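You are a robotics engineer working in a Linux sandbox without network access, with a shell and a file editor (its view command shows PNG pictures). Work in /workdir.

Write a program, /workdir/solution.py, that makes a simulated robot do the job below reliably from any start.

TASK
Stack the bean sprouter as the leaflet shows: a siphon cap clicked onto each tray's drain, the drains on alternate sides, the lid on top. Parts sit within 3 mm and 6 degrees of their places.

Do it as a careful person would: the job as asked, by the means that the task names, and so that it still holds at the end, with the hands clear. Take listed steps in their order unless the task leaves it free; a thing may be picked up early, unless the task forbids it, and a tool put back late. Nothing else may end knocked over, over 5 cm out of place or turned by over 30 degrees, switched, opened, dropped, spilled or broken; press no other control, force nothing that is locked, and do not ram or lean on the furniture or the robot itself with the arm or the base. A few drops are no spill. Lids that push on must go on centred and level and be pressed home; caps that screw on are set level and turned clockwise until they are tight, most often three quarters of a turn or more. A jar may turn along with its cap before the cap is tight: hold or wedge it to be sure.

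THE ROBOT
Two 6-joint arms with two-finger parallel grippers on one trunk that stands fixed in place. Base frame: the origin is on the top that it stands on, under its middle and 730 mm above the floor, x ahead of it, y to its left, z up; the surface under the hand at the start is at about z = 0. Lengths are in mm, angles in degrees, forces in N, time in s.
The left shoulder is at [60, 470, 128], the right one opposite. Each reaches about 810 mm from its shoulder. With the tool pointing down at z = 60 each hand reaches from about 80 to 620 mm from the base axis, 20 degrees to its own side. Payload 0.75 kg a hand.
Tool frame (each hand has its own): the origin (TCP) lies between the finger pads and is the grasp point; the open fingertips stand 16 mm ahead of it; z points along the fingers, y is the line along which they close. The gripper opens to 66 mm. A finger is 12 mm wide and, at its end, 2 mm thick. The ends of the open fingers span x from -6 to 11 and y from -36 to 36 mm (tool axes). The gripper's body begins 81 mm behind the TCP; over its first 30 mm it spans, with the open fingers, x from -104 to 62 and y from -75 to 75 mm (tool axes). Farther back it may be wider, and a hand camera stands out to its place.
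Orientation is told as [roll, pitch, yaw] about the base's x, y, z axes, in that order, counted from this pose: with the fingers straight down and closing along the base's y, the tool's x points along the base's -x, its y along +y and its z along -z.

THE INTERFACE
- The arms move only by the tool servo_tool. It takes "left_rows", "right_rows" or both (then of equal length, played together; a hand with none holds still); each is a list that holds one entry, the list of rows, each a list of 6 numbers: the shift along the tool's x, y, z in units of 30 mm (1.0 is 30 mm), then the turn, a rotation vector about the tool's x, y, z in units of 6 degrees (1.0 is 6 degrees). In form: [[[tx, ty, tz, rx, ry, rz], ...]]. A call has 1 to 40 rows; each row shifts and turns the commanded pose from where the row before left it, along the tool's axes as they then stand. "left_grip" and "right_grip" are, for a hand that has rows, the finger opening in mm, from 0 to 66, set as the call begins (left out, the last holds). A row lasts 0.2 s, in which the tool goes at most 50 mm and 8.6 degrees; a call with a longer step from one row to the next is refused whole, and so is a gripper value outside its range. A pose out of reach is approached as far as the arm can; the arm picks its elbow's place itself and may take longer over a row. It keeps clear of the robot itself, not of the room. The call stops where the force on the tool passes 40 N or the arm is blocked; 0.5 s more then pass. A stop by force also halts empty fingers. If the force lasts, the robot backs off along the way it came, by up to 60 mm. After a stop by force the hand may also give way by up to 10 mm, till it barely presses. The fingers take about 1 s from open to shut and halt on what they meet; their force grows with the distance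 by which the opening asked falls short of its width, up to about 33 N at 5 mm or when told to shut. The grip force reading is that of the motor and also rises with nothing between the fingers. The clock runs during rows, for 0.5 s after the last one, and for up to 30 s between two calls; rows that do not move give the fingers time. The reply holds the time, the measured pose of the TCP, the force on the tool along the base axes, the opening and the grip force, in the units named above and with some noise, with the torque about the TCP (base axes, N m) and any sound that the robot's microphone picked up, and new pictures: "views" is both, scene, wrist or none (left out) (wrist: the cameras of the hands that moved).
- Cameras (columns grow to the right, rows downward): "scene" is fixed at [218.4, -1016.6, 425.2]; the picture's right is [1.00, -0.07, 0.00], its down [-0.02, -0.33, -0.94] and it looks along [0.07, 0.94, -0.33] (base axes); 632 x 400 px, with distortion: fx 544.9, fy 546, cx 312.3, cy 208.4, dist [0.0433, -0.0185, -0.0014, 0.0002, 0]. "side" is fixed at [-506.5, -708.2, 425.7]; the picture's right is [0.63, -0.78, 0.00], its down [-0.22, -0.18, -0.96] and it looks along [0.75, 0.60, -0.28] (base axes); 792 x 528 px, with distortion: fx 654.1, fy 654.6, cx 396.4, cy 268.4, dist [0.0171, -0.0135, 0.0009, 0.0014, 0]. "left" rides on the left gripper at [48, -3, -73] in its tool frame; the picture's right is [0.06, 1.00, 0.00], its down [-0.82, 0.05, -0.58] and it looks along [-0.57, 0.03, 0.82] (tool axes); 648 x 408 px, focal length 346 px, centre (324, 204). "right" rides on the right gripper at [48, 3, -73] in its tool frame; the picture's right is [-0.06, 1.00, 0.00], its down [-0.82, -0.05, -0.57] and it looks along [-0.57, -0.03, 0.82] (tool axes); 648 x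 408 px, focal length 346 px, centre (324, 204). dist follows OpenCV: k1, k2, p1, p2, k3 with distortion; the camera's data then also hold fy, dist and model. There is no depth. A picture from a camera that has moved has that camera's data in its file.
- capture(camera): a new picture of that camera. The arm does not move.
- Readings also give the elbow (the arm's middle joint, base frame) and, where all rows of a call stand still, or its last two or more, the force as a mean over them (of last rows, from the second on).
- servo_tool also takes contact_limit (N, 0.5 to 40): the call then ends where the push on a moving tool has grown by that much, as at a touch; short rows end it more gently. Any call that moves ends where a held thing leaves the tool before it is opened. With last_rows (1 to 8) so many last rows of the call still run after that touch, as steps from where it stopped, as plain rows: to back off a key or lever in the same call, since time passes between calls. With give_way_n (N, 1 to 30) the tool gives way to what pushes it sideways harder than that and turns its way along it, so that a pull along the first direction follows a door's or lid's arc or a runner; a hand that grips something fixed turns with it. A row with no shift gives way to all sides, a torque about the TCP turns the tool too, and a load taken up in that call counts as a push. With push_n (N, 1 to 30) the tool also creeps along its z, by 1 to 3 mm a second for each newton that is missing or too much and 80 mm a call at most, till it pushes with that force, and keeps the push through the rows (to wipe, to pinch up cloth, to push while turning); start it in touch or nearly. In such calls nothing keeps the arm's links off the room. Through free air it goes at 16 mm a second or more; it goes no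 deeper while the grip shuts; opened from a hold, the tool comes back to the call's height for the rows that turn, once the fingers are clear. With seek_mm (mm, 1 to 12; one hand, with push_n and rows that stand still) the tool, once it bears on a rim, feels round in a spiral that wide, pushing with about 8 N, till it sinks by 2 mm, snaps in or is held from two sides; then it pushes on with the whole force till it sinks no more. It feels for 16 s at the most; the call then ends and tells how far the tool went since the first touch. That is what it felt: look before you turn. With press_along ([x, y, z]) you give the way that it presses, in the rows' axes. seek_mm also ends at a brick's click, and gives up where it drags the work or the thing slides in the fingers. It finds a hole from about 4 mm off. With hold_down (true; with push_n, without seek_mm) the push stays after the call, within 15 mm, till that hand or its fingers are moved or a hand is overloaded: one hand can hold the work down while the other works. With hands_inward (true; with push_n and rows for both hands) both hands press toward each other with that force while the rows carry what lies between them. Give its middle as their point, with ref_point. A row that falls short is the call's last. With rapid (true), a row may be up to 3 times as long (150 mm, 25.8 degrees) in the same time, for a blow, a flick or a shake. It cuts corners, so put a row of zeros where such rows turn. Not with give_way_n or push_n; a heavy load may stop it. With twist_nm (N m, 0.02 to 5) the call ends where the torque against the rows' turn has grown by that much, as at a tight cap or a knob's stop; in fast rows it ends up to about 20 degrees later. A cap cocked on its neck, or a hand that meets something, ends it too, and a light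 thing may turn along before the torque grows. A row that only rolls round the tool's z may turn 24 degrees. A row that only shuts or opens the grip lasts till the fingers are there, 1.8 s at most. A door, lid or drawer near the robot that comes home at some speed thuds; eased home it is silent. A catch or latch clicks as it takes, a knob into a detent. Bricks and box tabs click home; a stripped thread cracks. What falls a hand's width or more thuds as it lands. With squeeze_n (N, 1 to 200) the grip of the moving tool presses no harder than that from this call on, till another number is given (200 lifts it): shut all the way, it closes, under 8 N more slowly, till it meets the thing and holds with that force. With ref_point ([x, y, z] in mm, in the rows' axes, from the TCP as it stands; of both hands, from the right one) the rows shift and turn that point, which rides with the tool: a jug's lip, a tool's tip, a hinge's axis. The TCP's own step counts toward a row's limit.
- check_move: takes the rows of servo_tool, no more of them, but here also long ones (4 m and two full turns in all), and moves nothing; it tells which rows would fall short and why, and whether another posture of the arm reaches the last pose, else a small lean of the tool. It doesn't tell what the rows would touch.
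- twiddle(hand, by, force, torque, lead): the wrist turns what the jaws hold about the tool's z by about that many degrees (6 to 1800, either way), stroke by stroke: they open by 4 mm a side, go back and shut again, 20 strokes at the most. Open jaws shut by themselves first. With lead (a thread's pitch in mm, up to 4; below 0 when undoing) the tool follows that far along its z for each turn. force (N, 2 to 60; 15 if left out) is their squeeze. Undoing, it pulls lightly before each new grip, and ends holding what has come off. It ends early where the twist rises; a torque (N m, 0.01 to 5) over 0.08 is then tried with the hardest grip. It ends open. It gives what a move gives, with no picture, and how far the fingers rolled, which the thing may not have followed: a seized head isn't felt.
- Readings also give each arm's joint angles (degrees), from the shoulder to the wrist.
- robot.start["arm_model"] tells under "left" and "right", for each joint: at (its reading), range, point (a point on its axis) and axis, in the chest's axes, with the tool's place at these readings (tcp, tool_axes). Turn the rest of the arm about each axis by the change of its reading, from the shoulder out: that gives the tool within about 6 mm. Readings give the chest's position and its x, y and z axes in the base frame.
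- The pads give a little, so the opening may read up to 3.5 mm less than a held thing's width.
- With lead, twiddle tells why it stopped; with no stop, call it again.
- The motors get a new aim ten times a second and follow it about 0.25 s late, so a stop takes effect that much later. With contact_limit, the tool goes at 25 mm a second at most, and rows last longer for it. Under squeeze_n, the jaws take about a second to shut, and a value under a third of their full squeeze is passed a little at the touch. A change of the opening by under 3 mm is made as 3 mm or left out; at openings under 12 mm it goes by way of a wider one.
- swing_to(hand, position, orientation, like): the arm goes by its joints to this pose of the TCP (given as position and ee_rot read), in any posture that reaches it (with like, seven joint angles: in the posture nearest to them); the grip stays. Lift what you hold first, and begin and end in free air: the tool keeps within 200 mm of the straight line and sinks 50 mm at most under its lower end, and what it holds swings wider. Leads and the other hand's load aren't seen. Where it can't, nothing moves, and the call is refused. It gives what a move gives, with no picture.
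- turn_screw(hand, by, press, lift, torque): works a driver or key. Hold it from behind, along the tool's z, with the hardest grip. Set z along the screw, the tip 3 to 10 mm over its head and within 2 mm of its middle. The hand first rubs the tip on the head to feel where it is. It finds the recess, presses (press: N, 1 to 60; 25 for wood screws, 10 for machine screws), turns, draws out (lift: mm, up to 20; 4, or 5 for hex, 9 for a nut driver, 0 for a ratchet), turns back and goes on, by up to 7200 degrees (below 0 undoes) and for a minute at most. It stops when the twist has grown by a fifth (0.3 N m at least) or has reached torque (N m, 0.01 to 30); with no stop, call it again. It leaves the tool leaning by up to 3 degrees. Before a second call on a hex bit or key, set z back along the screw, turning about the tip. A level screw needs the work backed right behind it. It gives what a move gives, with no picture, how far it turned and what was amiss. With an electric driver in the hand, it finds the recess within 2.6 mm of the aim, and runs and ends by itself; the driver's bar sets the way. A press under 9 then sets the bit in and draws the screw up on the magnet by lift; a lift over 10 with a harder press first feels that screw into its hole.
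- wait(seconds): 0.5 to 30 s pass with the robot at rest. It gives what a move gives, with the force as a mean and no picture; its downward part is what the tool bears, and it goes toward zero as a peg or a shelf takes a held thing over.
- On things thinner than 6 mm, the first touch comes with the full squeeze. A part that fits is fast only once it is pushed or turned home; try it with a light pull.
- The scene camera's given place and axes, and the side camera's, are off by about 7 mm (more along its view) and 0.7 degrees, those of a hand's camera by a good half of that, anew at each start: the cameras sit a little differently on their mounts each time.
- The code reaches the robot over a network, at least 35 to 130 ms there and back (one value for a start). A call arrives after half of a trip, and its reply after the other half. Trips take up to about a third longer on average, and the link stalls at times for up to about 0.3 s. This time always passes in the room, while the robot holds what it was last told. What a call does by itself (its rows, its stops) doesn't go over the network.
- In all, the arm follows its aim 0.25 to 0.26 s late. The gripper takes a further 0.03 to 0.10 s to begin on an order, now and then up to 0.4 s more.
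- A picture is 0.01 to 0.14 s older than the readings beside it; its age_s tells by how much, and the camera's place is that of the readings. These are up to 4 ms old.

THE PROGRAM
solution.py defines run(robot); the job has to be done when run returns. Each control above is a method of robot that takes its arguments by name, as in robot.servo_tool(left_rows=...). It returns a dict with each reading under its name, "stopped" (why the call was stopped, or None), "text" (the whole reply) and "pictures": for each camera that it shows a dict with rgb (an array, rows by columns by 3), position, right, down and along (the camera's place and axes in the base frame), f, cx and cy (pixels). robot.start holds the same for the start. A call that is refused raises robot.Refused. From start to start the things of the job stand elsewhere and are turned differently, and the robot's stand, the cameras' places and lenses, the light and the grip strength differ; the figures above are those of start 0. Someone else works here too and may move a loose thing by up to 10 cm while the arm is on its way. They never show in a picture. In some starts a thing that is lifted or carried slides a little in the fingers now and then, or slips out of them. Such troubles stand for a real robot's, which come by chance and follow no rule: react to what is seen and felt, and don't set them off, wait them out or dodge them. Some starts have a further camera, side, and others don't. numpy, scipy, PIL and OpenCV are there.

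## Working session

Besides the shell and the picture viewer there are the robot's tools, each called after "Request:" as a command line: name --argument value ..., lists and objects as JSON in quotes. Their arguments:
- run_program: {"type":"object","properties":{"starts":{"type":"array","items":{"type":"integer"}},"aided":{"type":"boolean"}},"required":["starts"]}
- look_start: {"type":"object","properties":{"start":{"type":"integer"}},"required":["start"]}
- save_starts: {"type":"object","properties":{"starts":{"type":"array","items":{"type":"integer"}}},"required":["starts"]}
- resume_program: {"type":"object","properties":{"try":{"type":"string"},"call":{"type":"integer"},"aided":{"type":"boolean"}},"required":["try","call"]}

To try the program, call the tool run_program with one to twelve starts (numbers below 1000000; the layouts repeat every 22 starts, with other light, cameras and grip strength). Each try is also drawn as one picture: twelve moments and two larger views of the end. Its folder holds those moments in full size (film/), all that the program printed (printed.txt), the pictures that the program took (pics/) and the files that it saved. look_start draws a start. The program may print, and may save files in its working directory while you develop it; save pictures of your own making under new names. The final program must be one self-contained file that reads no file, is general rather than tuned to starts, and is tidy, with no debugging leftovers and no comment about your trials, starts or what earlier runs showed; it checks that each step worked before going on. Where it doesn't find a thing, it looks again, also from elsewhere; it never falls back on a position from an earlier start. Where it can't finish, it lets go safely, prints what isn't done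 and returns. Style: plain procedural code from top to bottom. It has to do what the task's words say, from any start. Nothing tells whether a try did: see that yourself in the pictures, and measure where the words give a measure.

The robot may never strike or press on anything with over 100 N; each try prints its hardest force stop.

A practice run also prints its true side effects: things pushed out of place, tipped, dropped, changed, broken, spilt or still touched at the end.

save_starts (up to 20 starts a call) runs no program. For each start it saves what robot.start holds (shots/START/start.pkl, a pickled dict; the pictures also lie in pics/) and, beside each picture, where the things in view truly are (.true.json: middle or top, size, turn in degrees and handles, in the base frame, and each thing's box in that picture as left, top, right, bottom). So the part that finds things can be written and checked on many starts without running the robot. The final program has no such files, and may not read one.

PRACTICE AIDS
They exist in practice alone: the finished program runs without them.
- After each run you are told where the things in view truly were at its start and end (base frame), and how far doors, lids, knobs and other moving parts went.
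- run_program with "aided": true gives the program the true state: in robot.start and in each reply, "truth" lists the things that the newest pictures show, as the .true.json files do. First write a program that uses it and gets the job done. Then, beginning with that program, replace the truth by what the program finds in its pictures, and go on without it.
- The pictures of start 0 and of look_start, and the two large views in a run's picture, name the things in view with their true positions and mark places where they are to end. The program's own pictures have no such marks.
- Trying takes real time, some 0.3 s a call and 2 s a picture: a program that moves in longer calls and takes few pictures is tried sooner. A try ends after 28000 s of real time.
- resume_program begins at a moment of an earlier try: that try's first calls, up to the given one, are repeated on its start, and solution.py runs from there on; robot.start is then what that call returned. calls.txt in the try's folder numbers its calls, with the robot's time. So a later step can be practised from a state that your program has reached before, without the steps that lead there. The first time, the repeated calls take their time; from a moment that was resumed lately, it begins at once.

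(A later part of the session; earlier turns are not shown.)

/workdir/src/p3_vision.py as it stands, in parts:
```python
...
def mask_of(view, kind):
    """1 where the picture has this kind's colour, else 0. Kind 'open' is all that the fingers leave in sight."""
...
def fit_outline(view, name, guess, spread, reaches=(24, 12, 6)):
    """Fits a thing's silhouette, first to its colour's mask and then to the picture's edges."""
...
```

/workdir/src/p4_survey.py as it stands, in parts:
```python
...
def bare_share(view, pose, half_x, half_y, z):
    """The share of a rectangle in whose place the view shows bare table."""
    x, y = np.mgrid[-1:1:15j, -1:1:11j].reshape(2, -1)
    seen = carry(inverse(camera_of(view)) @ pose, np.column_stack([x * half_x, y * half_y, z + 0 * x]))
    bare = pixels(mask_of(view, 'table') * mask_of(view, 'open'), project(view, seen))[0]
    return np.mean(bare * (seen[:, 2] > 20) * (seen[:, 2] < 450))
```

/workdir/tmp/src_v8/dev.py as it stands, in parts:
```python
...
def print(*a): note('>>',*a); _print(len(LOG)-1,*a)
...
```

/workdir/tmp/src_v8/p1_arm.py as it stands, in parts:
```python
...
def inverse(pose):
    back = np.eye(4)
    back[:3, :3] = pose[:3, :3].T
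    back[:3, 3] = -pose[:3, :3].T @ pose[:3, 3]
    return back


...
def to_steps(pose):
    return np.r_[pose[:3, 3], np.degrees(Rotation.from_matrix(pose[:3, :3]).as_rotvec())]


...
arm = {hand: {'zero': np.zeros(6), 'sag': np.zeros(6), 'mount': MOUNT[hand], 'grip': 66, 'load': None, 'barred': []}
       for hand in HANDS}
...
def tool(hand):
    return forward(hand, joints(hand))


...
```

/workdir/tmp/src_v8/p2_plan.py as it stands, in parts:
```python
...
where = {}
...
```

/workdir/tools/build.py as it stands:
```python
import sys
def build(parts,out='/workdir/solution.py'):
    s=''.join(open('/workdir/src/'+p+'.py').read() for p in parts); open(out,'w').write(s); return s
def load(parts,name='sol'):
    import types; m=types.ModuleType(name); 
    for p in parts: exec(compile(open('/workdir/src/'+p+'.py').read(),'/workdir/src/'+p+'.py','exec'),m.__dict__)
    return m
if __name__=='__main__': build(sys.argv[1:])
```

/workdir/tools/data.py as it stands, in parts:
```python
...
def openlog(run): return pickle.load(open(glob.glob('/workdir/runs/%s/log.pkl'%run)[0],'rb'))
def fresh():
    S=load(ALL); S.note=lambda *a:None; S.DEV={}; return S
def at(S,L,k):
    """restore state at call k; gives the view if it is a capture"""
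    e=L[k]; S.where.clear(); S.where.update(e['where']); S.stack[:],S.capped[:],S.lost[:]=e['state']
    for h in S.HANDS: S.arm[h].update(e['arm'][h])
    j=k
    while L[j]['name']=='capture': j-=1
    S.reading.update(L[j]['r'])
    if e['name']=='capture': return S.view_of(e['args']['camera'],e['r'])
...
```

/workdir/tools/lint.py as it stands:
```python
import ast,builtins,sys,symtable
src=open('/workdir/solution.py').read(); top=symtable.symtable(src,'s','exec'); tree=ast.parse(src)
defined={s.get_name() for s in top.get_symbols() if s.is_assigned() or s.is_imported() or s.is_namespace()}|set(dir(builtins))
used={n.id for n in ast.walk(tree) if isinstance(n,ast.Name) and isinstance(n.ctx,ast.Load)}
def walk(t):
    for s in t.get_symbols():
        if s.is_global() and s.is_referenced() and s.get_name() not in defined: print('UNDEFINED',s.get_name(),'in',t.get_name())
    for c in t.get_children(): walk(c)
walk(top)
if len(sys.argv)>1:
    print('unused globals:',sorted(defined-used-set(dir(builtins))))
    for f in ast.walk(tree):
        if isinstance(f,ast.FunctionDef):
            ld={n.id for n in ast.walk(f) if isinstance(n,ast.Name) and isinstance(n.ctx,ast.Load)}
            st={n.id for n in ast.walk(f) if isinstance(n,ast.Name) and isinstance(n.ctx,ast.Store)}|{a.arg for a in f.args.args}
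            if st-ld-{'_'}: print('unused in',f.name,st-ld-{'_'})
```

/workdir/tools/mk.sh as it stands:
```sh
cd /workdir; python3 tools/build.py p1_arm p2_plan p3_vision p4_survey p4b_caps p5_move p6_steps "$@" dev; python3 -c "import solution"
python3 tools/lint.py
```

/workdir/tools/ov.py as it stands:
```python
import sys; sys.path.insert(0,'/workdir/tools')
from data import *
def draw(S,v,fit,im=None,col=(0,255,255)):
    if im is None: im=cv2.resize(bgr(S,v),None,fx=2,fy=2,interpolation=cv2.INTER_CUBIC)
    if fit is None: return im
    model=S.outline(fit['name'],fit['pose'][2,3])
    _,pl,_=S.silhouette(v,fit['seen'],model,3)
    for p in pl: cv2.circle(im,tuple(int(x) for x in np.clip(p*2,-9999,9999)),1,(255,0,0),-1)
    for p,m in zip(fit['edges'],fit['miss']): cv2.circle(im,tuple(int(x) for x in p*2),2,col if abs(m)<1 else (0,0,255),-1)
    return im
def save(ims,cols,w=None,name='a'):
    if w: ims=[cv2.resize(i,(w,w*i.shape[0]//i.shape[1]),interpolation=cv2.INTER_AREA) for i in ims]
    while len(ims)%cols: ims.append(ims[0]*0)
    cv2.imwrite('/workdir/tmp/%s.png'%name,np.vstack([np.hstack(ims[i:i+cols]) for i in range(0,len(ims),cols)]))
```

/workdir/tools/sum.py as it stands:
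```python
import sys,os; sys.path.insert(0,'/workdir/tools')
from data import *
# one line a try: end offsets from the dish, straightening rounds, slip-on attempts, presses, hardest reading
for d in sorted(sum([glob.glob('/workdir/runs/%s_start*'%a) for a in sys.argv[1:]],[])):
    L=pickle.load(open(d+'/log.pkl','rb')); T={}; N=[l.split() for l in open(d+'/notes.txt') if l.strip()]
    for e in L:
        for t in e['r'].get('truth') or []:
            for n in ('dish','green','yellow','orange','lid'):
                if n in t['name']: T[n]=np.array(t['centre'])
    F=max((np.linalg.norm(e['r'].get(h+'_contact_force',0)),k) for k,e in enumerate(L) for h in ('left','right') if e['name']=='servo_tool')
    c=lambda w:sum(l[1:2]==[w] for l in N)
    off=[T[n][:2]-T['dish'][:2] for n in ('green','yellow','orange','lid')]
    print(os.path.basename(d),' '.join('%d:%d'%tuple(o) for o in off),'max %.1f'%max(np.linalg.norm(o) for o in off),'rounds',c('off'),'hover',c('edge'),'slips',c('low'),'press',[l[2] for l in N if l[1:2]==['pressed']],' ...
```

Request:
resume_program --try "037_start120" --call 542 --aided true

```text
start 120: the program ran to its end; ended at 1307 s after 54 calls; force stops 0; side effects: none; picture: runs/038_start120/film.png
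truly, at the start (base frame, mm): sprouter drip dish middle [206.0, 13.0, 23.0], turned -119.0 degrees; green sprouting tray middle [212.0, 215.0, 23.0], turned -66.0 degrees; yellow sprouting tray middle [380.0, 437.0, 23.0], turned 82.0 degrees; orange sprouting tray middle [244.0, -170.0, 23.0], turned 90.0 degrees; vented sprouter lid middle [393.0, -419.0, 15.0], turned -101.0 degrees; siphon cap middle [345.0, -234.0, 9.0], turned 27.0 degrees; siphon cap middle [353.0, -125.0, 9.0], turned 134.0 degrees; siphon cap middle [165.0, -346.0, 9.0], turned 99.0 degrees; leaflet middle [502.0, -27.0, 133.0], turned -92.0 degrees; peg rack middle [278.0, -278.0, 9.0], turned -90.0 degrees
truly, at the end (base frame, mm): sprouter drip dish middle [207.0, 12.0, 23.0], turned -119.0 degrees; green sprouting tray middle [207.0, 11.0, 62.0], turned -120.0 degrees; yellow sprouting tray middle [207.0, 11.0, 102.0], turned 60.0 degrees; orange sprouting tray middle [207.0, 11.0, 142.0], turned -120.0 degrees; vented sprouter lid middle [207.0, 12.0, 174.0], turned 60.0 degrees; siphon cap middle [184.0, -28.0, 140.0], turned 177.0 degrees; siphon cap middle [185.0, -28.0, 60.0], turned -86.0 degrees; siphon cap middle [229.0, 50.0, 100.0], turned 158.0 degrees; peg rack middle [278.0, -278.0, 9.0], turned -90.0 degrees; red plug middle [245.0, -670.0, 8.0], turned -90.0 degrees; red plug middle [245.0, -750.0, 8.0], turned -90.0 degrees; red lead middle [124.0, -710.0, 3.0]
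```

Request:
resume_program --try "037_start118" --call 458 --aided true

```text
start 118: the program ran to its end; ended at 1112 s after 67 calls; force stops 0; side effects: none; picture: runs/039_start118/film.png
truly, at the start (base frame, mm): sprouter drip dish middle [294.0, -15.0, 23.0], turned -91.0 degrees; green sprouting tray middle [110.0, 161.0, 23.0], turned -128.0 degrees; yellow sprouting tray middle [293.0, 415.0, 23.0], turned 166.0 degrees; orange sprouting tray middle [270.0, -168.0, 23.0], turned 1.0 degrees; vented sprouter lid middle [274.0, -459.0, 15.0], turned -127.0 degrees; siphon cap middle [172.0, -44.0, 9.0], turned -96.0 degrees; siphon cap middle [413.0, -317.0, 9.0], turned -7.0 degrees; siphon cap middle [142.0, -243.0, 9.0], turned 9.0 degrees; leaflet middle [543.0, 54.0, 133.0], turned -104.0 degrees; peg rack middle [219.0, -282.0, 9.0], turned -106.0 degrees
truly, at the end (base frame, mm): sprouter drip dish middle [294.0, -17.0, 23.0], turned -91.0 degrees; green sprouting tray middle [294.0, -16.0, 62.0], turned -91.0 degrees; yellow sprouting tray middle [294.0, -17.0, 102.0], turned 89.0 degrees; orange sprouting tray middle [294.0, -16.0, 142.0], turned -91.0 degrees; vented sprouter lid middle [293.0, -16.0, 174.0], turned -91.0 degrees; siphon cap middle [294.0, 28.0, 100.0], turned 120.0 degrees; siphon cap middle [294.0, -61.0, 60.0], turned -121.0 degrees; siphon cap middle [293.0, -61.0, 140.0], turned 10.0 degrees; peg rack middle [218.0, -289.0, 9.0], turned -104.0 degrees; red plug middle [245.0, -670.0, 8.0], turned -90.0 degrees; red plug middle [245.0, -750.0, 8.0], turned -90.0 degrees; red lead middle [124.0, -710.0, 3.0]
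```

```bash
cd /workdir; cat runs/038_start120/notes.txt runs/039_start118/notes.txt | cut -c1-170
```

```text
1 part [-3.5 -1.8 3.1 0.6 2.6 -0.2] 0.69 'gap 7.1'
6 look lid [-1.8 0.5 -2.4 -0.4 0.1 -0.2] 0.8 0.72 -0.7
6 plan left 26 [ 0. 0. 23.] 0 16
9 above [-0.9 0.2 2.2 -0.2 -0.2 0. ] 0.92 0.35
16 grip lid 15.2 [-0.2 0.7 0.1]
18 ref [-0.7 -1.4 1.7 0. -0. -0.4] 0.42 0.42
20 part [-0.9 0.1 34.2 0.2 -0.1 -0.2] 0.62 'gap 34.5'
24 part [-2.2 -2.3 13.4 0.4 -0.4 0. ] 0.63 'gap 14.3'
29 part [-0.6 -0.4 11.8 0.5 -0.5 0.1] 0.63 'gap 12.9'
31 part [-0.2 0.2 -0.7 -0.5 0.5 -0.2] 0.61 'gap 0.5'
32 base [[208.1 12.2] 0.3 [207.9 12.5] 0.32] T[207. 12.] 0:-1 0:-1 -1:-2 -1:-2 z175
34 part [ 0.1 0.2 -0.7 -0.3 0.4 -0.2] 0.6 'gap 0.1'
48 part [-1.9 0.6 -2. 0.7 0.1 -0.4] 0.61 'gap 1.0'
48 base [[208.6 12.8] 0.28 [208.2 13.1] 0.32] T[207. 12.] 0:-1 0:-1 0:-1 0:0 z174
48 off [-0.3 1. 0. ]
51 part [-1.8 0.5 -1.7 0.5 0.2 -0.4] 0.86 'gap 0.9'
10 found lid [299.9 -18.2 158.1] 89.34798225737504 0.5296127308278211 1.1733386929179792
12 look lid [ 0.8 -0. -0.1 0.2 -0.3 0.1] 0.86 0.83 -0.7
12 plan right 23 [ 0. 0. 23.] 10 16
15 above [ 0.6 1.2 0.8 0.2 -0.2 0.2] 1.0 0.46
21 grip lid 15.2 [-1.1 -0.1 -0.5]
23 ref [-1.6 0.6 0.7 -0. 0. 0. ] 0.38 0.33
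25 part [ 2.1 1.2 31. -0. 0.2 0.3] 0.65 'gap 31.3'
29 part [-3.4 2.6 12. 0. 0.1 0.1] 0.64 'gap 12.1'
33 part [-0.5 -0.4 12. -0.3 -0.6 0. ] 0.63 'gap 13.0'
35 part [ 2.2 -1.4 3.4 0.1 -0.1 0.1] 0.65 'gap 3.6'
38 part [-0.4 -1. -0.7 -0.3 -0.5 -0.6] 0.64 'gap 0.2'
39 base [[298. -15.2] 0.19 [298. -15.2] 0.19] T[294. -17.] 0:0 1:-1 1:0 1:-1 z175
41 part [-0.3 -1.1 -0.7 -0.3 -0.5 -0.6] 0.63 'gap 0.3'
61 part [ 2.1 1.5 -0.9 -0.3 -0.1 -0.1] 0.64 'gap 1.5'
61 base [[298. -14.8] 0.21 [298. -14.8] 0.21] T[294. -17.] 0:1 0:0 0:1 -1:1 z174
61 off [-0. 0.3 0. ]
64 part [ 2. 1.3 -0.8 -0.4 -0. -0. ] 0.86 'gap 1.4'
```

```bash
cd /workdir; sh tools/mk.sh
```

```text
(no output)
```

Request:
run_program --starts '[104,125,126,127,128,129,130,131,132,133,134,135]' --aided true

```text
start 104: the program ran to its end; ended at 1021 s after 330 calls; force stops 0; side effects: none; picture: runs/040_start104/film.png
truly, at the start (base frame, mm): sprouter drip dish middle [213.0, 13.0, 23.0], turned -175.0 degrees; green sprouting tray middle [240.0, 199.0, 23.0], turned 35.0 degrees; yellow sprouting tray middle [259.0, 445.0, 23.0], turned 162.0 degrees; orange sprouting tray middle [291.0, -153.0, 23.0], turned 17.0 degrees; vented sprouter lid middle [267.0, -408.0, 15.0], turned 107.0 degrees; siphon cap middle [174.0, -279.0, 9.0], turned 32.0 degrees; siphon cap middle [338.0, 50.0, 9.0], turned -114.0 degrees; siphon cap middle [387.0, -239.0, 9.0], turned 90.0 degrees; leaflet middle [546.0, 42.0, 133.0], turned -74.0 degrees; peg rack middle [307.0, -269.0, 9.0], turned -89.0 degrees
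truly, at the end (base frame, mm): sprouter drip dish middle [213.0, 13.0, 23.0], turned -175.0 degrees; green sprouting tray middle [244.0, 260.0, 23.0], turned 37.0 degrees; yellow sprouting tray middle [259.0, 445.0, 23.0], turned 162.0 degrees; orange sprouting tray middle [291.0, -153.0, 23.0], turned 17.0 degrees; vented sprouter lid middle [267.0, -408.0, 15.0], turned 107.0 degrees; siphon cap middle [174.0, -279.0, 9.0], turned 32.0 degrees; siphon cap middle [167.0, -108.0, 9.0], turned -60.0 degrees; siphon cap middle [387.0, -239.0, 9.0], turned 90.0 degrees; red plug middle [245.0, -670.0, 8.0], turned -90.0 degrees; peg rack middle [307.0, -269.0, 9.0], turned -89.0 degrees; red plug middle [245.0, -750.0, 8.0], turned -90.0 degrees; red lead middle [124.0, -710.0, 3.0]
85 Trying again: the green is not seen in the hand.
120 Trying again: the green is not seen in the hand.
152 Trying again: the green is not seen in the hand.
175 Trying again: green is not where it was.
213 Trying again: dish has moved.
247 Trying again: the green is not seen in the hand.
285 Trying again: the green is not seen in the hand.
319 Trying again: the green is not seen in the hand.
330 Giving up: it went wrong 8 times. Not done: stack the green tray; click a cap into the green tray; stack the yellow tray; click a cap into the yellow tray; stack the orange tray; click a cap into the orange tray; put the lid on; clear the hands.

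start 125: the program ran to its end; ended at 1069 s after 454 calls; force stops 0; side effects: none; picture: runs/040_start125/film.png
truly, at the start (base frame, mm): sprouter drip dish middle [258.0, 10.0, 23.0], turned -90.0 degrees; green sprouting tray middle [250.0, 192.0, 23.0], turned -24.0 degrees; yellow sprouting tray middle [317.0, 441.0, 23.0], turned 126.0 degrees; orange sprouting tray middle [266.0, -169.0, 23.0], turned 173.0 degrees; vented sprouter lid middle [370.0, -419.0, 15.0], turned 123.0 degrees; siphon cap middle [170.0, -306.0, 19.0], turned -118.0 degrees; siphon cap middle [151.0, 14.0, 9.0], turned -48.0 degrees; siphon cap middle [378.0, -155.0, 9.0], turned 49.0 degrees; leaflet middle [537.0, -12.0, 133.0], turned -98.0 degrees; peg rack middle [156.0, -292.0, 9.0], turned -100.0 degrees
truly, at the end (base frame, mm): sprouter drip dish middle [256.0, 10.0, 23.0], turned -90.0 degrees; green sprouting tray middle [256.0, 9.0, 62.0], turned -90.0 degrees; yellow sprouting tray middle [256.0, 9.0, 102.0], turned 90.0 degrees; orange sprouting tray middle [256.0, 9.0, 142.0], turned -90.0 degrees; vented sprouter lid middle [256.0, 10.0, 174.0], turned 90.0 degrees; siphon cap middle [257.0, -36.0, 140.0], turned -123.0 degrees; siphon cap middle [256.0, -36.0, 60.0], turned -20.0 degrees; siphon cap middle [256.0, 54.0, 100.0], turned -128.0 degrees; red plug middle [245.0, -670.0, 8.0], turned -90.0 degrees; peg rack middle [156.0, -292.0, 9.0], turned -100.0 degrees; red plug middle [245.0, -750.0, 8.0], turned -90.0 degrees; red lead middle [124.0, -710.0, 3.0]
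454 The sprouter is stacked.

start 126: the program ran to its end; ended at 946 s after 443 calls; force stops 0; side effects: none; picture: runs/040_start126/film.png
truly, at the start (base frame, mm): sprouter drip dish middle [213.0, 13.0, 23.0], turned -175.0 degrees; green sprouting tray middle [240.0, 199.0, 23.0], turned 35.0 degrees; yellow sprouting tray middle [259.0, 445.0, 23.0], turned 162.0 degrees; orange sprouting tray middle [291.0, -153.0, 23.0], turned 17.0 degrees; vented sprouter lid middle [267.0, -408.0, 15.0], turned 107.0 degrees; siphon cap middle [174.0, -279.0, 9.0], turned 32.0 degrees; siphon cap middle [338.0, 50.0, 9.0], turned -114.0 degrees; siphon cap middle [387.0, -239.0, 9.0], turned 90.0 degrees; peg rack middle [307.0, -269.0, 9.0], turned -89.0 degrees; leaflet middle [546.0, 42.0, 133.0], turned -74.0 degrees
truly, at the end (base frame, mm): sprouter drip dish middle [213.0, 13.0, 23.0], turned -174.0 degrees; green sprouting tray middle [213.0, 13.0, 62.0], turned 6.0 degrees; yellow sprouting tray middle [213.0, 14.0, 102.0], turned -174.0 degrees; orange sprouting tray middle [213.0, 13.0, 142.0], turned 6.0 degrees; vented sprouter lid middle [212.0, 13.0, 174.0], turned -174.0 degrees; siphon cap middle [257.0, 18.0, 60.0], turned 103.0 degrees; siphon cap middle [168.0, 9.0, 100.0], turned -145.0 degrees; siphon cap middle [258.0, 17.0, 140.0], turned -22.0 degrees; red plug middle [245.0, -670.0, 8.0], turned -90.0 degrees; peg rack middle [305.0, -269.0, 9.0], turned -89.0 degrees; red plug middle [245.0, -750.0, 8.0], turned -90.0 degrees; red lead middle [124.0, -710.0, 3.0]
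443 The sprouter is stacked.

start 127: the program ran to its end; ended at 965 s after 474 calls; force stops 0; side effects: none; picture: runs/040_start127/film.png
truly, at the start (base frame, mm): sprouter drip dish middle [265.0, 11.0, 23.0], turned -110.0 degrees; green sprouting tray middle [69.0, 167.0, 23.0], turned -156.0 degrees; yellow sprouting tray middle [308.0, 383.0, 23.0], turned -54.0 degrees; orange sprouting tray middle [291.0, -157.0, 23.0], turned 2.0 degrees; vented sprouter lid middle [380.0, -428.0, 15.0], turned -59.0 degrees; siphon cap middle [244.0, -247.0, 9.0], turned 90.0 degrees; siphon cap middle [162.0, -271.0, 9.0], turned 97.0 degrees; siphon cap middle [412.0, -223.0, 9.0], turned -170.0 degrees; leaflet middle [539.0, 36.0, 133.0], turned -87.0 degrees; peg rack middle [274.0, -294.0, 9.0], turned -86.0 degrees
truly, at the end (base frame, mm): sprouter drip dish middle [265.0, 10.0, 23.0], turned -109.0 degrees; green sprouting tray middle [265.0, 10.0, 62.0], turned -110.0 degrees; yellow sprouting tray middle [266.0, 10.0, 102.0], turned 71.0 degrees; orange sprouting tray middle [265.0, 10.0, 142.0], turned -109.0 degrees; vented sprouter lid middle [266.0, 10.0, 174.0], turned 71.0 degrees; siphon cap middle [281.0, 53.0, 100.0], turned -128.0 degrees; siphon cap middle [250.0, -33.0, 60.0], turned 174.0 degrees; siphon cap middle [250.0, -33.0, 140.0], turned 28.0 degrees; peg rack middle [274.0, -294.0, 9.0], turned -86.0 degrees; red plug middle [245.0, -670.0, 8.0], turned -90.0 degrees; red plug middle [245.0, -750.0, 8.0], turned -90.0 degrees; red lead middle [124.0, -710.0, 3.0]
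474 The sprouter is stacked.

start 128: the program ran to its end; ended at 990 s after 451 calls; force stops 0; side effects: none; picture: runs/040_start128/film.png
truly, at the start (base frame, mm): sprouter drip dish middle [271.0, 28.0, 23.0], turned 3.0 degrees; green sprouting tray middle [162.0, 197.0, 23.0], turned 155.0 degrees; yellow sprouting tray middle [277.0, 404.0, 23.0], turned -169.0 degrees; orange sprouting tray middle [305.0, -146.0, 23.0], turned -175.0 degrees; vented sprouter lid middle [335.0, -436.0, 15.0], turned -95.0 degrees; siphon cap middle [89.0, -258.0, 9.0], turned -10.0 degrees; siphon cap middle [211.0, -327.0, 9.0], turned -63.0 degrees; siphon cap middle [149.0, -77.0, 9.0], turned -13.0 degrees; leaflet middle [553.0, 12.0, 133.0], turned -92.0 degrees; peg rack middle [208.0, -281.0, 9.0], turned -81.0 degrees
truly, at the end (base frame, mm): sprouter drip dish middle [270.0, 26.0, 23.0], turned 3.0 degrees; green sprouting tray middle [270.0, 25.0, 62.0], turned -177.0 degrees; yellow sprouting tray middle [271.0, 25.0, 102.0], turned 3.0 degrees; orange sprouting tray middle [272.0, 26.0, 142.0], turned -177.0 degrees; vented sprouter lid middle [271.0, 27.0, 174.0], turned 3.0 degrees; siphon cap middle [316.0, 27.0, 100.0], turned 179.0 degrees; siphon cap middle [227.0, 24.0, 140.0], turned 15.0 degrees; siphon cap middle [225.0, 23.0, 60.0], turned -127.0 degrees; peg rack middle [208.0, -281.0, 9.0], turned -81.0 degrees; red plug middle [245.0, -670.0, 8.0], turned -90.0 degrees; red plug middle [245.0, -750.0, 8.0], turned -90.0 degrees; red lead middle [124.0, -710.0, 3.0]
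451 The sprouter is stacked.

start 129: the program ran to its end; ended at 1054 s after 506 calls; force stops 0; side effects: none; picture: runs/040_start129/film.png
truly, at the start (base frame, mm): sprouter drip dish middle [287.0, 12.0, 23.0], turned 172.0 degrees; green sprouting tray middle [160.0, 155.0, 23.0], turned -3.0 degrees; yellow sprouting tray middle [274.0, 377.0, 23.0], turned -136.0 degrees; orange sprouting tray middle [228.0, -142.0, 23.0], turned -5.0 degrees; vented sprouter lid middle [311.0, -378.0, 15.0], turned 174.0 degrees; siphon cap middle [364.0, -83.0, 9.0], turned 14.0 degrees; siphon cap middle [417.0, -254.0, 9.0], turned 30.0 degrees; siphon cap middle [252.0, -209.0, 9.0], turned -101.0 degrees; leaflet middle [519.0, 57.0, 133.0], turned -88.0 degrees; peg rack middle [252.0, -268.0, 9.0], turned -83.0 degrees
truly, at the end (base frame, mm): sprouter drip dish middle [287.0, 10.0, 23.0], turned 173.0 degrees; green sprouting tray middle [287.0, 11.0, 62.0], turned 173.0 degrees; yellow sprouting tray middle [287.0, 11.0, 102.0], turned -7.0 degrees; orange sprouting tray middle [287.0, 10.0, 142.0], turned 173.0 degrees; vented sprouter lid middle [286.0, 10.0, 174.0], turned 173.0 degrees; siphon cap middle [332.0, 6.0, 100.0], turned -8.0 degrees; siphon cap middle [243.0, 16.0, 60.0], turned 3.0 degrees; peg rack middle [252.0, -268.0, 9.0], turned -83.0 degrees; red plug middle [245.0, -670.0, 8.0], turned -90.0 degrees; red plug middle [245.0, -750.0, 8.0], turned -90.0 degrees; red lead middle [124.0, -710.0, 3.0]
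287 Trying again: the right arm was stopped: stopped in row 10 (right hand): the held thing left the tool; the commanded pose is now the measured one.
506 The sprouter is stacked.

start 130: the program ran to its end; ended at 824 s after 405 calls; force stops 0; side effects: none; picture: runs/040_start130/film.png
truly, at the start (base frame, mm): sprouter drip dish middle [180.0, -5.0, 23.0], turned 176.0 degrees; green sprouting tray middle [197.0, 257.0, 23.0], turned -173.0 degrees; yellow sprouting tray middle [384.0, 436.0, 23.0], turned -68.0 degrees; orange sprouting tray middle [278.0, -145.0, 23.0], turned -6.0 degrees; vented sprouter lid middle [260.0, -451.0, 15.0], turned -97.0 degrees; siphon cap middle [424.0, -228.0, 9.0], turned 131.0 degrees; siphon cap middle [398.0, -309.0, 9.0], turned 179.0 degrees; siphon cap middle [316.0, -316.0, 9.0], turned -27.0 degrees; leaflet middle [529.0, 91.0, 133.0], turned -74.0 degrees; peg rack middle [278.0, -278.0, 9.0], turned -90.0 degrees
truly, at the end (base frame, mm): sprouter drip dish middle [180.0, -7.0, 23.0], turned 175.0 degrees; green sprouting tray middle [180.0, -7.0, 62.0], turned -5.0 degrees; yellow sprouting tray middle [180.0, -7.0, 102.0], turned 175.0 degrees; orange sprouting tray middle [181.0, -7.0, 142.0], turned -5.0 degrees; vented sprouter lid middle [180.0, -8.0, 174.0], turned -5.0 degrees; siphon cap middle [136.0, -3.0, 100.0], turned -93.0 degrees; siphon cap middle [225.0, -11.0, 60.0], turned -4.0 degrees; siphon cap middle [226.0, -11.0, 140.0], turned 123.0 degrees; peg rack middle [278.0, -278.0, 9.0], turned -90.0 degrees; red plug middle [245.0, -670.0, 8.0], turned -90.0 degrees; red plug middle [245.0, -750.0, 8.0], turned -90.0 degrees; red lead middle [124.0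, -710.0, 3.0]
175 Trying again: orange has moved.
405 The sprouter is stacked.

start 131: the program ran to its end; ended at 967 s after 468 calls; force stops 0; side effects: none; picture: runs/040_start131/film.png
truly, at the start (base frame, mm): sprouter drip dish middle [172.0, 25.0, 23.0], turned -121.0 degrees; green sprouting tray middle [287.0, 255.0, 23.0], turned 19.0 degrees; yellow sprouting tray middle [352.0, 440.0, 23.0], turned 144.0 degrees; orange sprouting tray middle [256.0, -152.0, 23.0], turned 171.0 degrees; vented sprouter lid middle [256.0, -456.0, 15.0], turned 69.0 degrees; siphon cap middle [424.0, -268.0, 9.0], turned -164.0 degrees; siphon cap middle [158.0, -296.0, 9.0], turned -103.0 degrees; siphon cap middle [131.0, -219.0, 9.0], turned -25.0 degrees; peg rack middle [278.0, -278.0, 9.0], turned -90.0 degrees; leaflet middle [551.0, 12.0, 133.0], turned -94.0 degrees
truly, at the end (base frame, mm): sprouter drip dish middle [171.0, 22.0, 23.0], turned -120.0 degrees; green sprouting tray middle [172.0, 22.0, 62.0], turned -120.0 degrees; yellow sprouting tray middle [172.0, 22.0, 102.0], turned 59.0 degrees; orange sprouting tray middle [172.0, 22.0, 142.0], turned -121.0 degrees; vented sprouter lid middle [172.0, 23.0, 174.0], turned 59.0 degrees; siphon cap middle [194.0, 60.0, 100.0], turned 173.0 degrees; siphon cap middle [149.0, -16.0, 60.0], turned -138.0 degrees; siphon cap middle [149.0, -17.0, 140.0], turned 71.0 degrees; peg rack middle [278.0, -278.0, 9.0], turned -90.0 degrees; red plug middle [245.0, -670.0, 8.0], turned -90.0 degrees; red plug middle [245.0, -750.0, 8.0], turned -90.0 degrees; red lead middle [124.0, -710.0, 3.0]
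465 Trying again: the left hand has no free way.
468 The sprouter is stacked.

start 132: the program ran to its end; ended at 849 s after 415 calls; force stops 0; side effects: none; picture: runs/040_start132/film.png
truly, at the start (base frame, mm): sprouter drip dish middle [234.0, 12.0, 23.0], turned -96.0 degrees; green sprouting tray middle [270.0, 222.0, 23.0], turned 108.0 degrees; yellow sprouting tray middle [278.0, 425.0, 23.0], turned 146.0 degrees; orange sprouting tray middle [323.0, -176.0, 23.0], turned 4.0 degrees; vented sprouter lid middle [461.0, -394.0, 15.0], turned -126.0 degrees; siphon cap middle [161.0, -363.0, 9.0], turned 109.0 degrees; siphon cap middle [156.0, -197.0, 9.0], turned -35.0 degrees; siphon cap middle [143.0, -295.0, 9.0], turned 27.0 degrees; peg rack middle [278.0, -278.0, 9.0], turned -90.0 degrees; leaflet middle [525.0, -16.0, 133.0], turned -92.0 degrees
truly, at the end (base frame, mm): sprouter drip dish middle [234.0, 12.0, 23.0], turned -96.0 degrees; green sprouting tray middle [234.0, 11.0, 62.0], turned -96.0 degrees; yellow sprouting tray middle [235.0, 10.0, 102.0], turned 84.0 degrees; orange sprouting tray middle [235.0, 10.0, 142.0], turned -95.0 degrees; vented sprouter lid middle [235.0, 11.0, 174.0], turned -95.0 degrees; siphon cap middle [231.0, -35.0, 140.0], turned -86.0 degrees; siphon cap middle [229.0, -34.0, 60.0], turned -173.0 degrees; siphon cap middle [239.0, 55.0, 100.0], turned -122.0 degrees; peg rack middle [278.0, -278.0, 9.0], turned -90.0 degrees; red plug middle [245.0, -670.0, 8.0], turned -90.0 degrees; red lead middle [124.0, -710.0, 3.0]
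415 The sprouter is stacked.

start 133: the program ran to its end; ended at 899 s after 432 calls; force stops 1, the hardest at 40 N; side effects: none; picture: runs/040_start133/film.png
truly, at the start (base frame, mm): sprouter drip dish middle [221.0, 3.0, 23.0], turned 165.0 degrees; green sprouting tray middle [277.0, 182.0, 23.0], turned -30.0 degrees; yellow sprouting tray middle [364.0, 403.0, 23.0], turned -31.0 degrees; orange sprouting tray middle [153.0, -151.0, 23.0], turned 179.0 degrees; vented sprouter lid middle [361.0, -450.0, 15.0], turned -161.0 degrees; siphon cap middle [299.0, -280.0, 14.0], turned 22.0 degrees; siphon cap middle [367.0, -52.0, 9.0], turned 53.0 degrees; siphon cap middle [167.0, -356.0, 9.0], turned -7.0 degrees; leaflet middle [539.0, -32.0, 133.0], turned -101.0 degrees; peg rack middle [219.0, -291.0, 9.0], turned -83.0 degrees
truly, at the end (base frame, mm): sprouter drip dish middle [221.0, 4.0, 23.0], turned 166.0 degrees; green sprouting tray middle [220.0, 4.0, 62.0], turned 165.0 degrees; yellow sprouting tray middle [222.0, 5.0, 102.0], turned -15.0 degrees; orange sprouting tray middle [221.0, 4.0, 142.0], turned 165.0 degrees; vented sprouter lid middle [220.0, 4.0, 174.0], turned -15.0 degrees; siphon cap middle [178.0, 16.0, 140.0], turned -117.0 degrees; siphon cap middle [177.0, 16.0, 60.0], turned 96.0 degrees; siphon cap middle [265.0, -7.0, 100.0], turned 105.0 degrees; peg rack middle [219.0, -291.0, 9.0], turned -83.0 degrees; red plug middle [245.0, -670.0, 8.0], turned -90.0 degrees; red plug middle [245.0, -750.0, 8.0], turned -90.0 degrees; red lead middle [124.0, -710.0, 3.0]
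432 The sprouter is stacked.

start 134: the program ran to its end; ended at 952 s after 457 calls; force stops 0; side effects: none; picture: runs/040_start134/film.png
truly, at the start (base frame, mm): sprouter drip dish middle [245.0, -49.0, 23.0], turned -138.0 degrees; green sprouting tray middle [179.0, 131.0, 23.0], turned 1.0 degrees; yellow sprouting tray middle [420.0, 280.0, 23.0], turned 45.0 degrees; orange sprouting tray middle [298.0, -230.0, 23.0], turned 178.0 degrees; vented sprouter lid middle [337.0, -488.0, 15.0], turned 143.0 degrees; siphon cap middle [202.0, -416.0, 9.0], turned -39.0 degrees; siphon cap middle [190.0, -315.0, 9.0], turned 170.0 degrees; siphon cap middle [237.0, -374.0, 9.0], turned 178.0 degrees; peg rack middle [278.0, -328.0, 9.0], turned -90.0 degrees
truly, at the end (base frame, mm): sprouter drip dish middle [244.0, -49.0, 23.0], turned -137.0 degrees; green sprouting tray middle [244.0, -48.0, 62.0], turned -137.0 degrees; yellow sprouting tray middle [245.0, -49.0, 102.0], turned 43.0 degrees; orange sprouting tray middle [245.0, -49.0, 142.0], turned -137.0 degrees; vented sprouter lid middle [245.0, -49.0, 174.0], turned -137.0 degrees; siphon cap middle [212.0, -80.0, 140.0], turned 119.0 degrees; siphon cap middle [278.0, -18.0, 100.0], turned 84.0 degrees; siphon cap middle [211.0, -79.0, 60.0], turned 55.0 degrees; peg rack middle [278.0, -328.0, 9.0], turned -90.0 degrees; red plug middle [245.0, -720.0, 8.0], turned -90.0 degrees; red lead middle [124.0, -760.0, 3.0]; red plug middle [245.0, -800.0, 8.0], turned -90.0 degrees
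457 The sprouter is stacked.

start 135: the program ran to its end; ended at 1171 s after 543 calls; force stops 0; side effects: none; picture: runs/040_start135/film.png
truly, at the start (base frame, mm): sprouter drip dish middle [296.0, 5.0, 23.0], turned -71.0 degrees; green sprouting tray middle [296.0, 185.0, 23.0], turned -5.0 degrees; yellow sprouting tray middle [294.0, 372.0, 23.0], turned -156.0 degrees; orange sprouting tray middle [239.0, -182.0, 23.0], turned 1.0 degrees; vented sprouter lid middle [364.0, -416.0, 15.0], turned 157.0 degrees; siphon cap middle [186.0, -297.0, 9.0], turned -163.0 degrees; siphon cap middle [382.0, -168.0, 9.0], turned -153.0 degrees; siphon cap middle [190.0, -375.0, 9.0], turned 62.0 degrees; peg rack middle [278.0, -278.0, 9.0], turned -90.0 degrees; leaflet middle [543.0, -4.0, 133.0], turned -94.0 degrees
truly, at the end (base frame, mm): sprouter drip dish middle [295.0, 4.0, 23.0], turned -70.0 degrees; green sprouting tray middle [296.0, 3.0, 62.0], turned -70.0 degrees; yellow sprouting tray middle [295.0, 3.0, 102.0], turned 110.0 degrees; orange sprouting tray middle [295.0, 3.0, 142.0], turned -70.0 degrees; vented sprouter lid middle [296.0, 3.0, 174.0], turned -70.0 degrees; siphon cap middle [279.0, 46.0, 100.0], turned 23.0 degrees; siphon cap middle [310.0, -39.0, 140.0], turned 49.0 degrees; peg rack middle [278.0, -278.0, 9.0], turned -90.0 degrees; red plug middle [245.0, -670.0, 8.0], turned -90.0 degrees; red lead middle [124.0, -710.0, 3.0]; red plug middle [245.0, -750.0, 8.0], turned -90.0 degrees
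51 Trying again: green is not where it was.
199 Trying again: the left arm was stopped: stopped in row 6 (left hand): the held thing left the tool; the commanded pose is now the measured one.
543 The sprouter is stacked.
```

```bash
cd /workdir; python3 tools/sum.py 040; grep -H ">>" runs/040*/notes.txt | grep -v "is stacked" | cut -c10-170
```

```text
040_start104 31:247 46:432 78:-166 54:-421 max 434.4 rounds 0 hover 0 slips 0 press [] F 38@55 retry 8
040_start125 0:-1 0:-1 0:-1 0:0 max 1.0 rounds 1 hover 3 slips 3 press ['3', '3', '3'] F 33@17 retry 0
040_start126 0:0 0:1 0:0 -1:0 max 1.0 rounds 1 hover 3 slips 3 press ['4', '3', '4'] F 38@52 retry 0
040_start127 0:0 1:0 0:0 1:0 max 1.0 rounds 1 hover 7 slips 7 press ['3', '2', '4'] F 32@327 retry 0
040_start128 0:-1 1:-1 2:0 1:1 max 2.0 rounds 1 hover 3 slips 3 press ['4', '2', '3'] F 33@180 retry 0
040_start129 0:1 0:1 0:0 -1:0 max 1.0 rounds 2 hover 5 slips 5 press ['3', '3', '4'] F 32@263 retry 1
040_start130 0:0 0:0 1:0 0:-1 max 1.0 rounds 1 hover 3 slips 3 press ['3', '3', '4'] F 29@17 retry 1
040_start131 1:0 1:0 1:0 1:1 max 1.4 rounds 1 hover 6 slips 6 press ['4', '3', '3'] F 33@341 retry 1
040_start132 0:-1 1:-2 1:-2 1:-1 max 2.2 rounds 1 hover 3 slips 3 press ['2', '4', '4'] F 30@282 retry 0
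040_start133 -1:0 1:1 0:0 -1:0 max 1.4 rounds 1 hover 3 slips 3 press ['4', '2', '2'] F 34@186 retry 0
040_start134 0:1 1:0 1:0 1:0 max 1.0 rounds 2 hover 3 slips 3 press ['3', '3', '3'] F 26@17 retry 0
040_start135 1:-1 0:-1 0:-1 1:-1 max 1.4 rounds 3 hover 5 slips 5 press ['3', '3', '3'] F 33@534 retry 2
start104/notes.txt:85 >> Trying again: the green is not seen in the hand.
start104/notes.txt:120 >> Trying again: the green is not seen in the hand.
start104/notes.txt:152 >> Trying again: the green is not seen in the hand.
start104/notes.txt:175 >> Trying again: green is not where it was.
start104/notes.txt:213 >> Trying again: dish has moved.
start104/notes.txt:247 >> Trying again: the green is not seen in the hand.
start104/notes.txt:285 >> Trying again: the green is not seen in the hand.
start104/notes.txt:319 >> Trying again: the green is not seen in the hand.
start104/notes.txt:330 >> Giving up: it went wrong 8 times. Not done: stack the green tray; click a cap into the green tray; stack the yellow tray; click a cap i
start129/notes.txt:287 >> Trying again: the right arm was stopped: stopped in row 10 right hand: the held thing left the tool; the commanded pose is now the meas
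start130/notes.txt:175 >> Trying again: orange has moved.
start131/notes.txt:465 >> Trying again: the left hand has no free way.
start135/notes.txt:51 >> Trying again: green is not where it was.
start135/notes.txt:199 >> Trying again: the left arm was stopped: stopped in row 6 left hand: the held thing left the tool; the commanded pose is now the measure
```

```bash
cd /workdir; export OMP_NUM_THREADS=1; sed -n 1,45p runs/040_start104/notes.txt | cut -c1-150; grep -h -B3 -A3 '!!.*force' runs/040_start133/notes.txt | cut -c1-200; tail -12 runs/040_start131/notes.txt | cut -c1-150
```

```text
0 == find the parts
46 == stack the green tray
48 inspect cap0 [334.7 49.1 8.9] [ 0.3 0.9 1.6 -0.2 1. -0. ] vote 0.87 0.99
51 above cap [0.9 1.4 2.7] axis 1 'vote 0.00' 0.8
59 grip cap0 22.3 [-0.6 1.5 -0.3]
62 in hand 0 [ 1.4 -1.6 -0.2 0.4 -0. -0.2] 0.96 0.46
71 look green [-0.6 -0.5 0.3 -0.4 -0.1 0. ] 0.92 0.83 2.5
71 plan left 24 [ 0. -53.5 35. ] 0 3
74 above [ 0.1 1. 0.7 0.6 0.2 -0.1] 0.99 0.25
81 grip green 2.2 [-0.3 -0.4 0.3]
83 ref [ 1.1 1.7 0.9 -0. -0. -0.3] 0.99 0.98
85 part None
85 >> Trying again: the green is not seen in the hand.
103 found dish [209. 11.7 0.9] 5.056136859557989 0.26949444797745975 1.2689613202490213
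105 look green [ 0.7 0.9 0.2 -0.1 0.1 0. ] 0.91 0.83 2.6
105 plan left 25 [ 0. -53.5 35. ] 0 3
108 above [-0.3 1.3 0.6 0.4 0.1 -0.4] 0.95 0.26
116 grip green 2.2 [-0.7 -0.5 -1.2]
118 ref [ 1.3 -2.9 0.5 0. -0.1 0. ] 1.0 0.94
120 part None
120 >> Trying again: the green is not seen in the hand.
138 found dish [208.9 11.6 0.8] 5.030832126013597 0.3266412407884328 1.2145338355834931
140 look green [-1.1 -0.8 0.1 -0.1 -0.2 0.4] 0.89 0.82 2.4
140 plan left 24 [ 0. -53.5 35. ] 0 3
143 above [ 0. 1.1 0.6 0.6 0.2 -0. ] 1.0 0.25
148 grip green 2.2 [-0.3 -0.5 0.7]
150 ref [-0.1 0.2 0.2 0. -0.2 -0.3] 1.0 0.91
152 part None
152 >> Trying again: the green is not seen in the hand.
170 found dish [208.7 12. 1.3] 5.078373961577619 0.4122565966050804 1.2897028508440416
172 look green [-0.3 0.6 0.1 -0. -0. -0.2] 0.94 0.84 2.3
172 plan left 27 [ 0. -53.5 35. ] 0 3
175 above None
175 >> Trying again: green is not where it was.
187 found green [241.8 262. -0.8] 35.67209334943251 0.5151276604897121 2.0536992170978987
189 look green [-1.3 -1.6 -0.4 -0.2 -0.2 0.3] 0.81 0.74 2.4
189 plan left 20 [ 0. -53.5 35. ] 0 3
192 above [ 0.2 1.2 1.5 0.5 0.1 -0.1] 0.98 0.29
198 grip green 2.2 [-0.6 0.3 0.1]
200 ref [ 0.6 -0.4 0.1 -0. -0.1 -0.2] 0.99 0.92
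203 part [ 2.9 -5.5 26.9 -0.9 1.1 -0. ] 0.85 'gap 29.1'
207 part [-1.2 -0.3 10.5 0.4 0.1 0.1] 0.91 'gap 11.0'
213 part [ 0.4 0.3 12.4 0.3 0.2 -0. ] 0.89 'gap 12.9'
213 >> Trying again: dish has moved.
232 found dish [208.6 11.8 1.4] 5.065587588868724 0.32256920227885993 1.3462494601265202
149 tray [-0.8 0.8 2.1 0. 0.1 0.5] 0.99 0.19
149 hole None
149 on drain right [-1. 0.5 0. ] T[ 0.7 0.1 -14.5] t0
157 !! stopped in row 3 right hand: the force on the tool passed its limit at 40 N the reading snap
157 pressed 4 [-0.3 0.6 -4.3] {'' 'snap'} [2.8 9.0 3.4] stopped in row 3 right hand: the force on the tool passed its limit at 40 N the readings are from after the stop; the commanded pose is now the 
158 == stack the yellow tray
162 look yellow [ 0.8 0.4 0.1 0.1 -0.1 -0. ] 0.87 0.82 2.5
436 part [-0.6 -0.3 11.6 0.2 -0.6 -0.3] 0.88 'gap 12.5'
437 part [-0.7 -0.4 11.5 0.1 -0.6 -0.3] 0.89 'gap 12.4'
440 part [-0.1 -0.8 0.7 0.1 0.5 -0.6] 0.88 'gap 1.5'
441 base [[174.9 18.2] 0.38 [174.6 19.9] 0.11] T[171. 22.] 0:-1 1:-3 1:-4 1:-3 z176
443 part [-0. -0.8 0.5 0.1 0.3 -0.5] 0.89 'gap 1.0'
462 part [ 3.6 1.1 -1.5 0.5 -0.6 -0.1] 0.9 'gap 2.7'
462 base [[176.2 20. ] 0.38 [175. 20.] 0.35] T[171. 22.] 1:0 1:0 1:0 1:1 z174
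462 off [-0.4 -0.1 0. ]
465 part [ 3.5 1.2 -1.4 0.5 -0.5 -0.1] 0.96 'gap 2.7'
465 == clear the hands
465 >> Trying again: the left hand has no free way.
468 >> The sprouter is stacked.
```

```bash
cd /workdir; export OMP_NUM_THREADS=1; cat > tmp/t.py <<'E'
import sys; sys.path.insert(0,'/workdir/tools')
from ov import *
S=fresh(); L=openlog('040_start104'); ims=[]
for k in (85,120,213):
    v=at(S,L,k); g=S.tool('left')@S.arm['left']['held']
    st=S.strays; S.strays=lambda *a:False
    f=S.fit_outline(v,'green',g,(6,6,6,3,3,3),(40,24,12,6)); S.strays=st
    print(k,f and (f['match'],f['whole'],S.to_steps(S.inverse(g)@f['pose'])),S.bare_share(v,S.where['dish'],65,45,31))
    m=np.dstack([S.mask_of(v,'table'),S.mask_of(v,'green'),0*S.mask_of(v,'green')])
    ims+=[draw(S,v,f),cv2.resize((m*255).astype(np.uint8),None,fx=2,fy=2)]
save(ims,2,800)
E
python3 tmp/t.py
```

```text
85 (np.float64(0.7923497267759563), np.float64(0.7923497267759563), array([-1.21,  2.46, -0.85, -1.14, -0.82, -0.55])) 0.45075756
120 (np.float64(0.7245508982035929), np.float64(0.6436170212765957), array([ 0.39, -1.49, -1.29, -1.46, -0.39, -0.16])) 0.3939394
213 (np.float64(0.8908045977011494), np.float64(0.7828282828282829), array([ 0.56, -0.63, -0.4 , -0.38, -0.03, -0.04])) 0.35443893
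```

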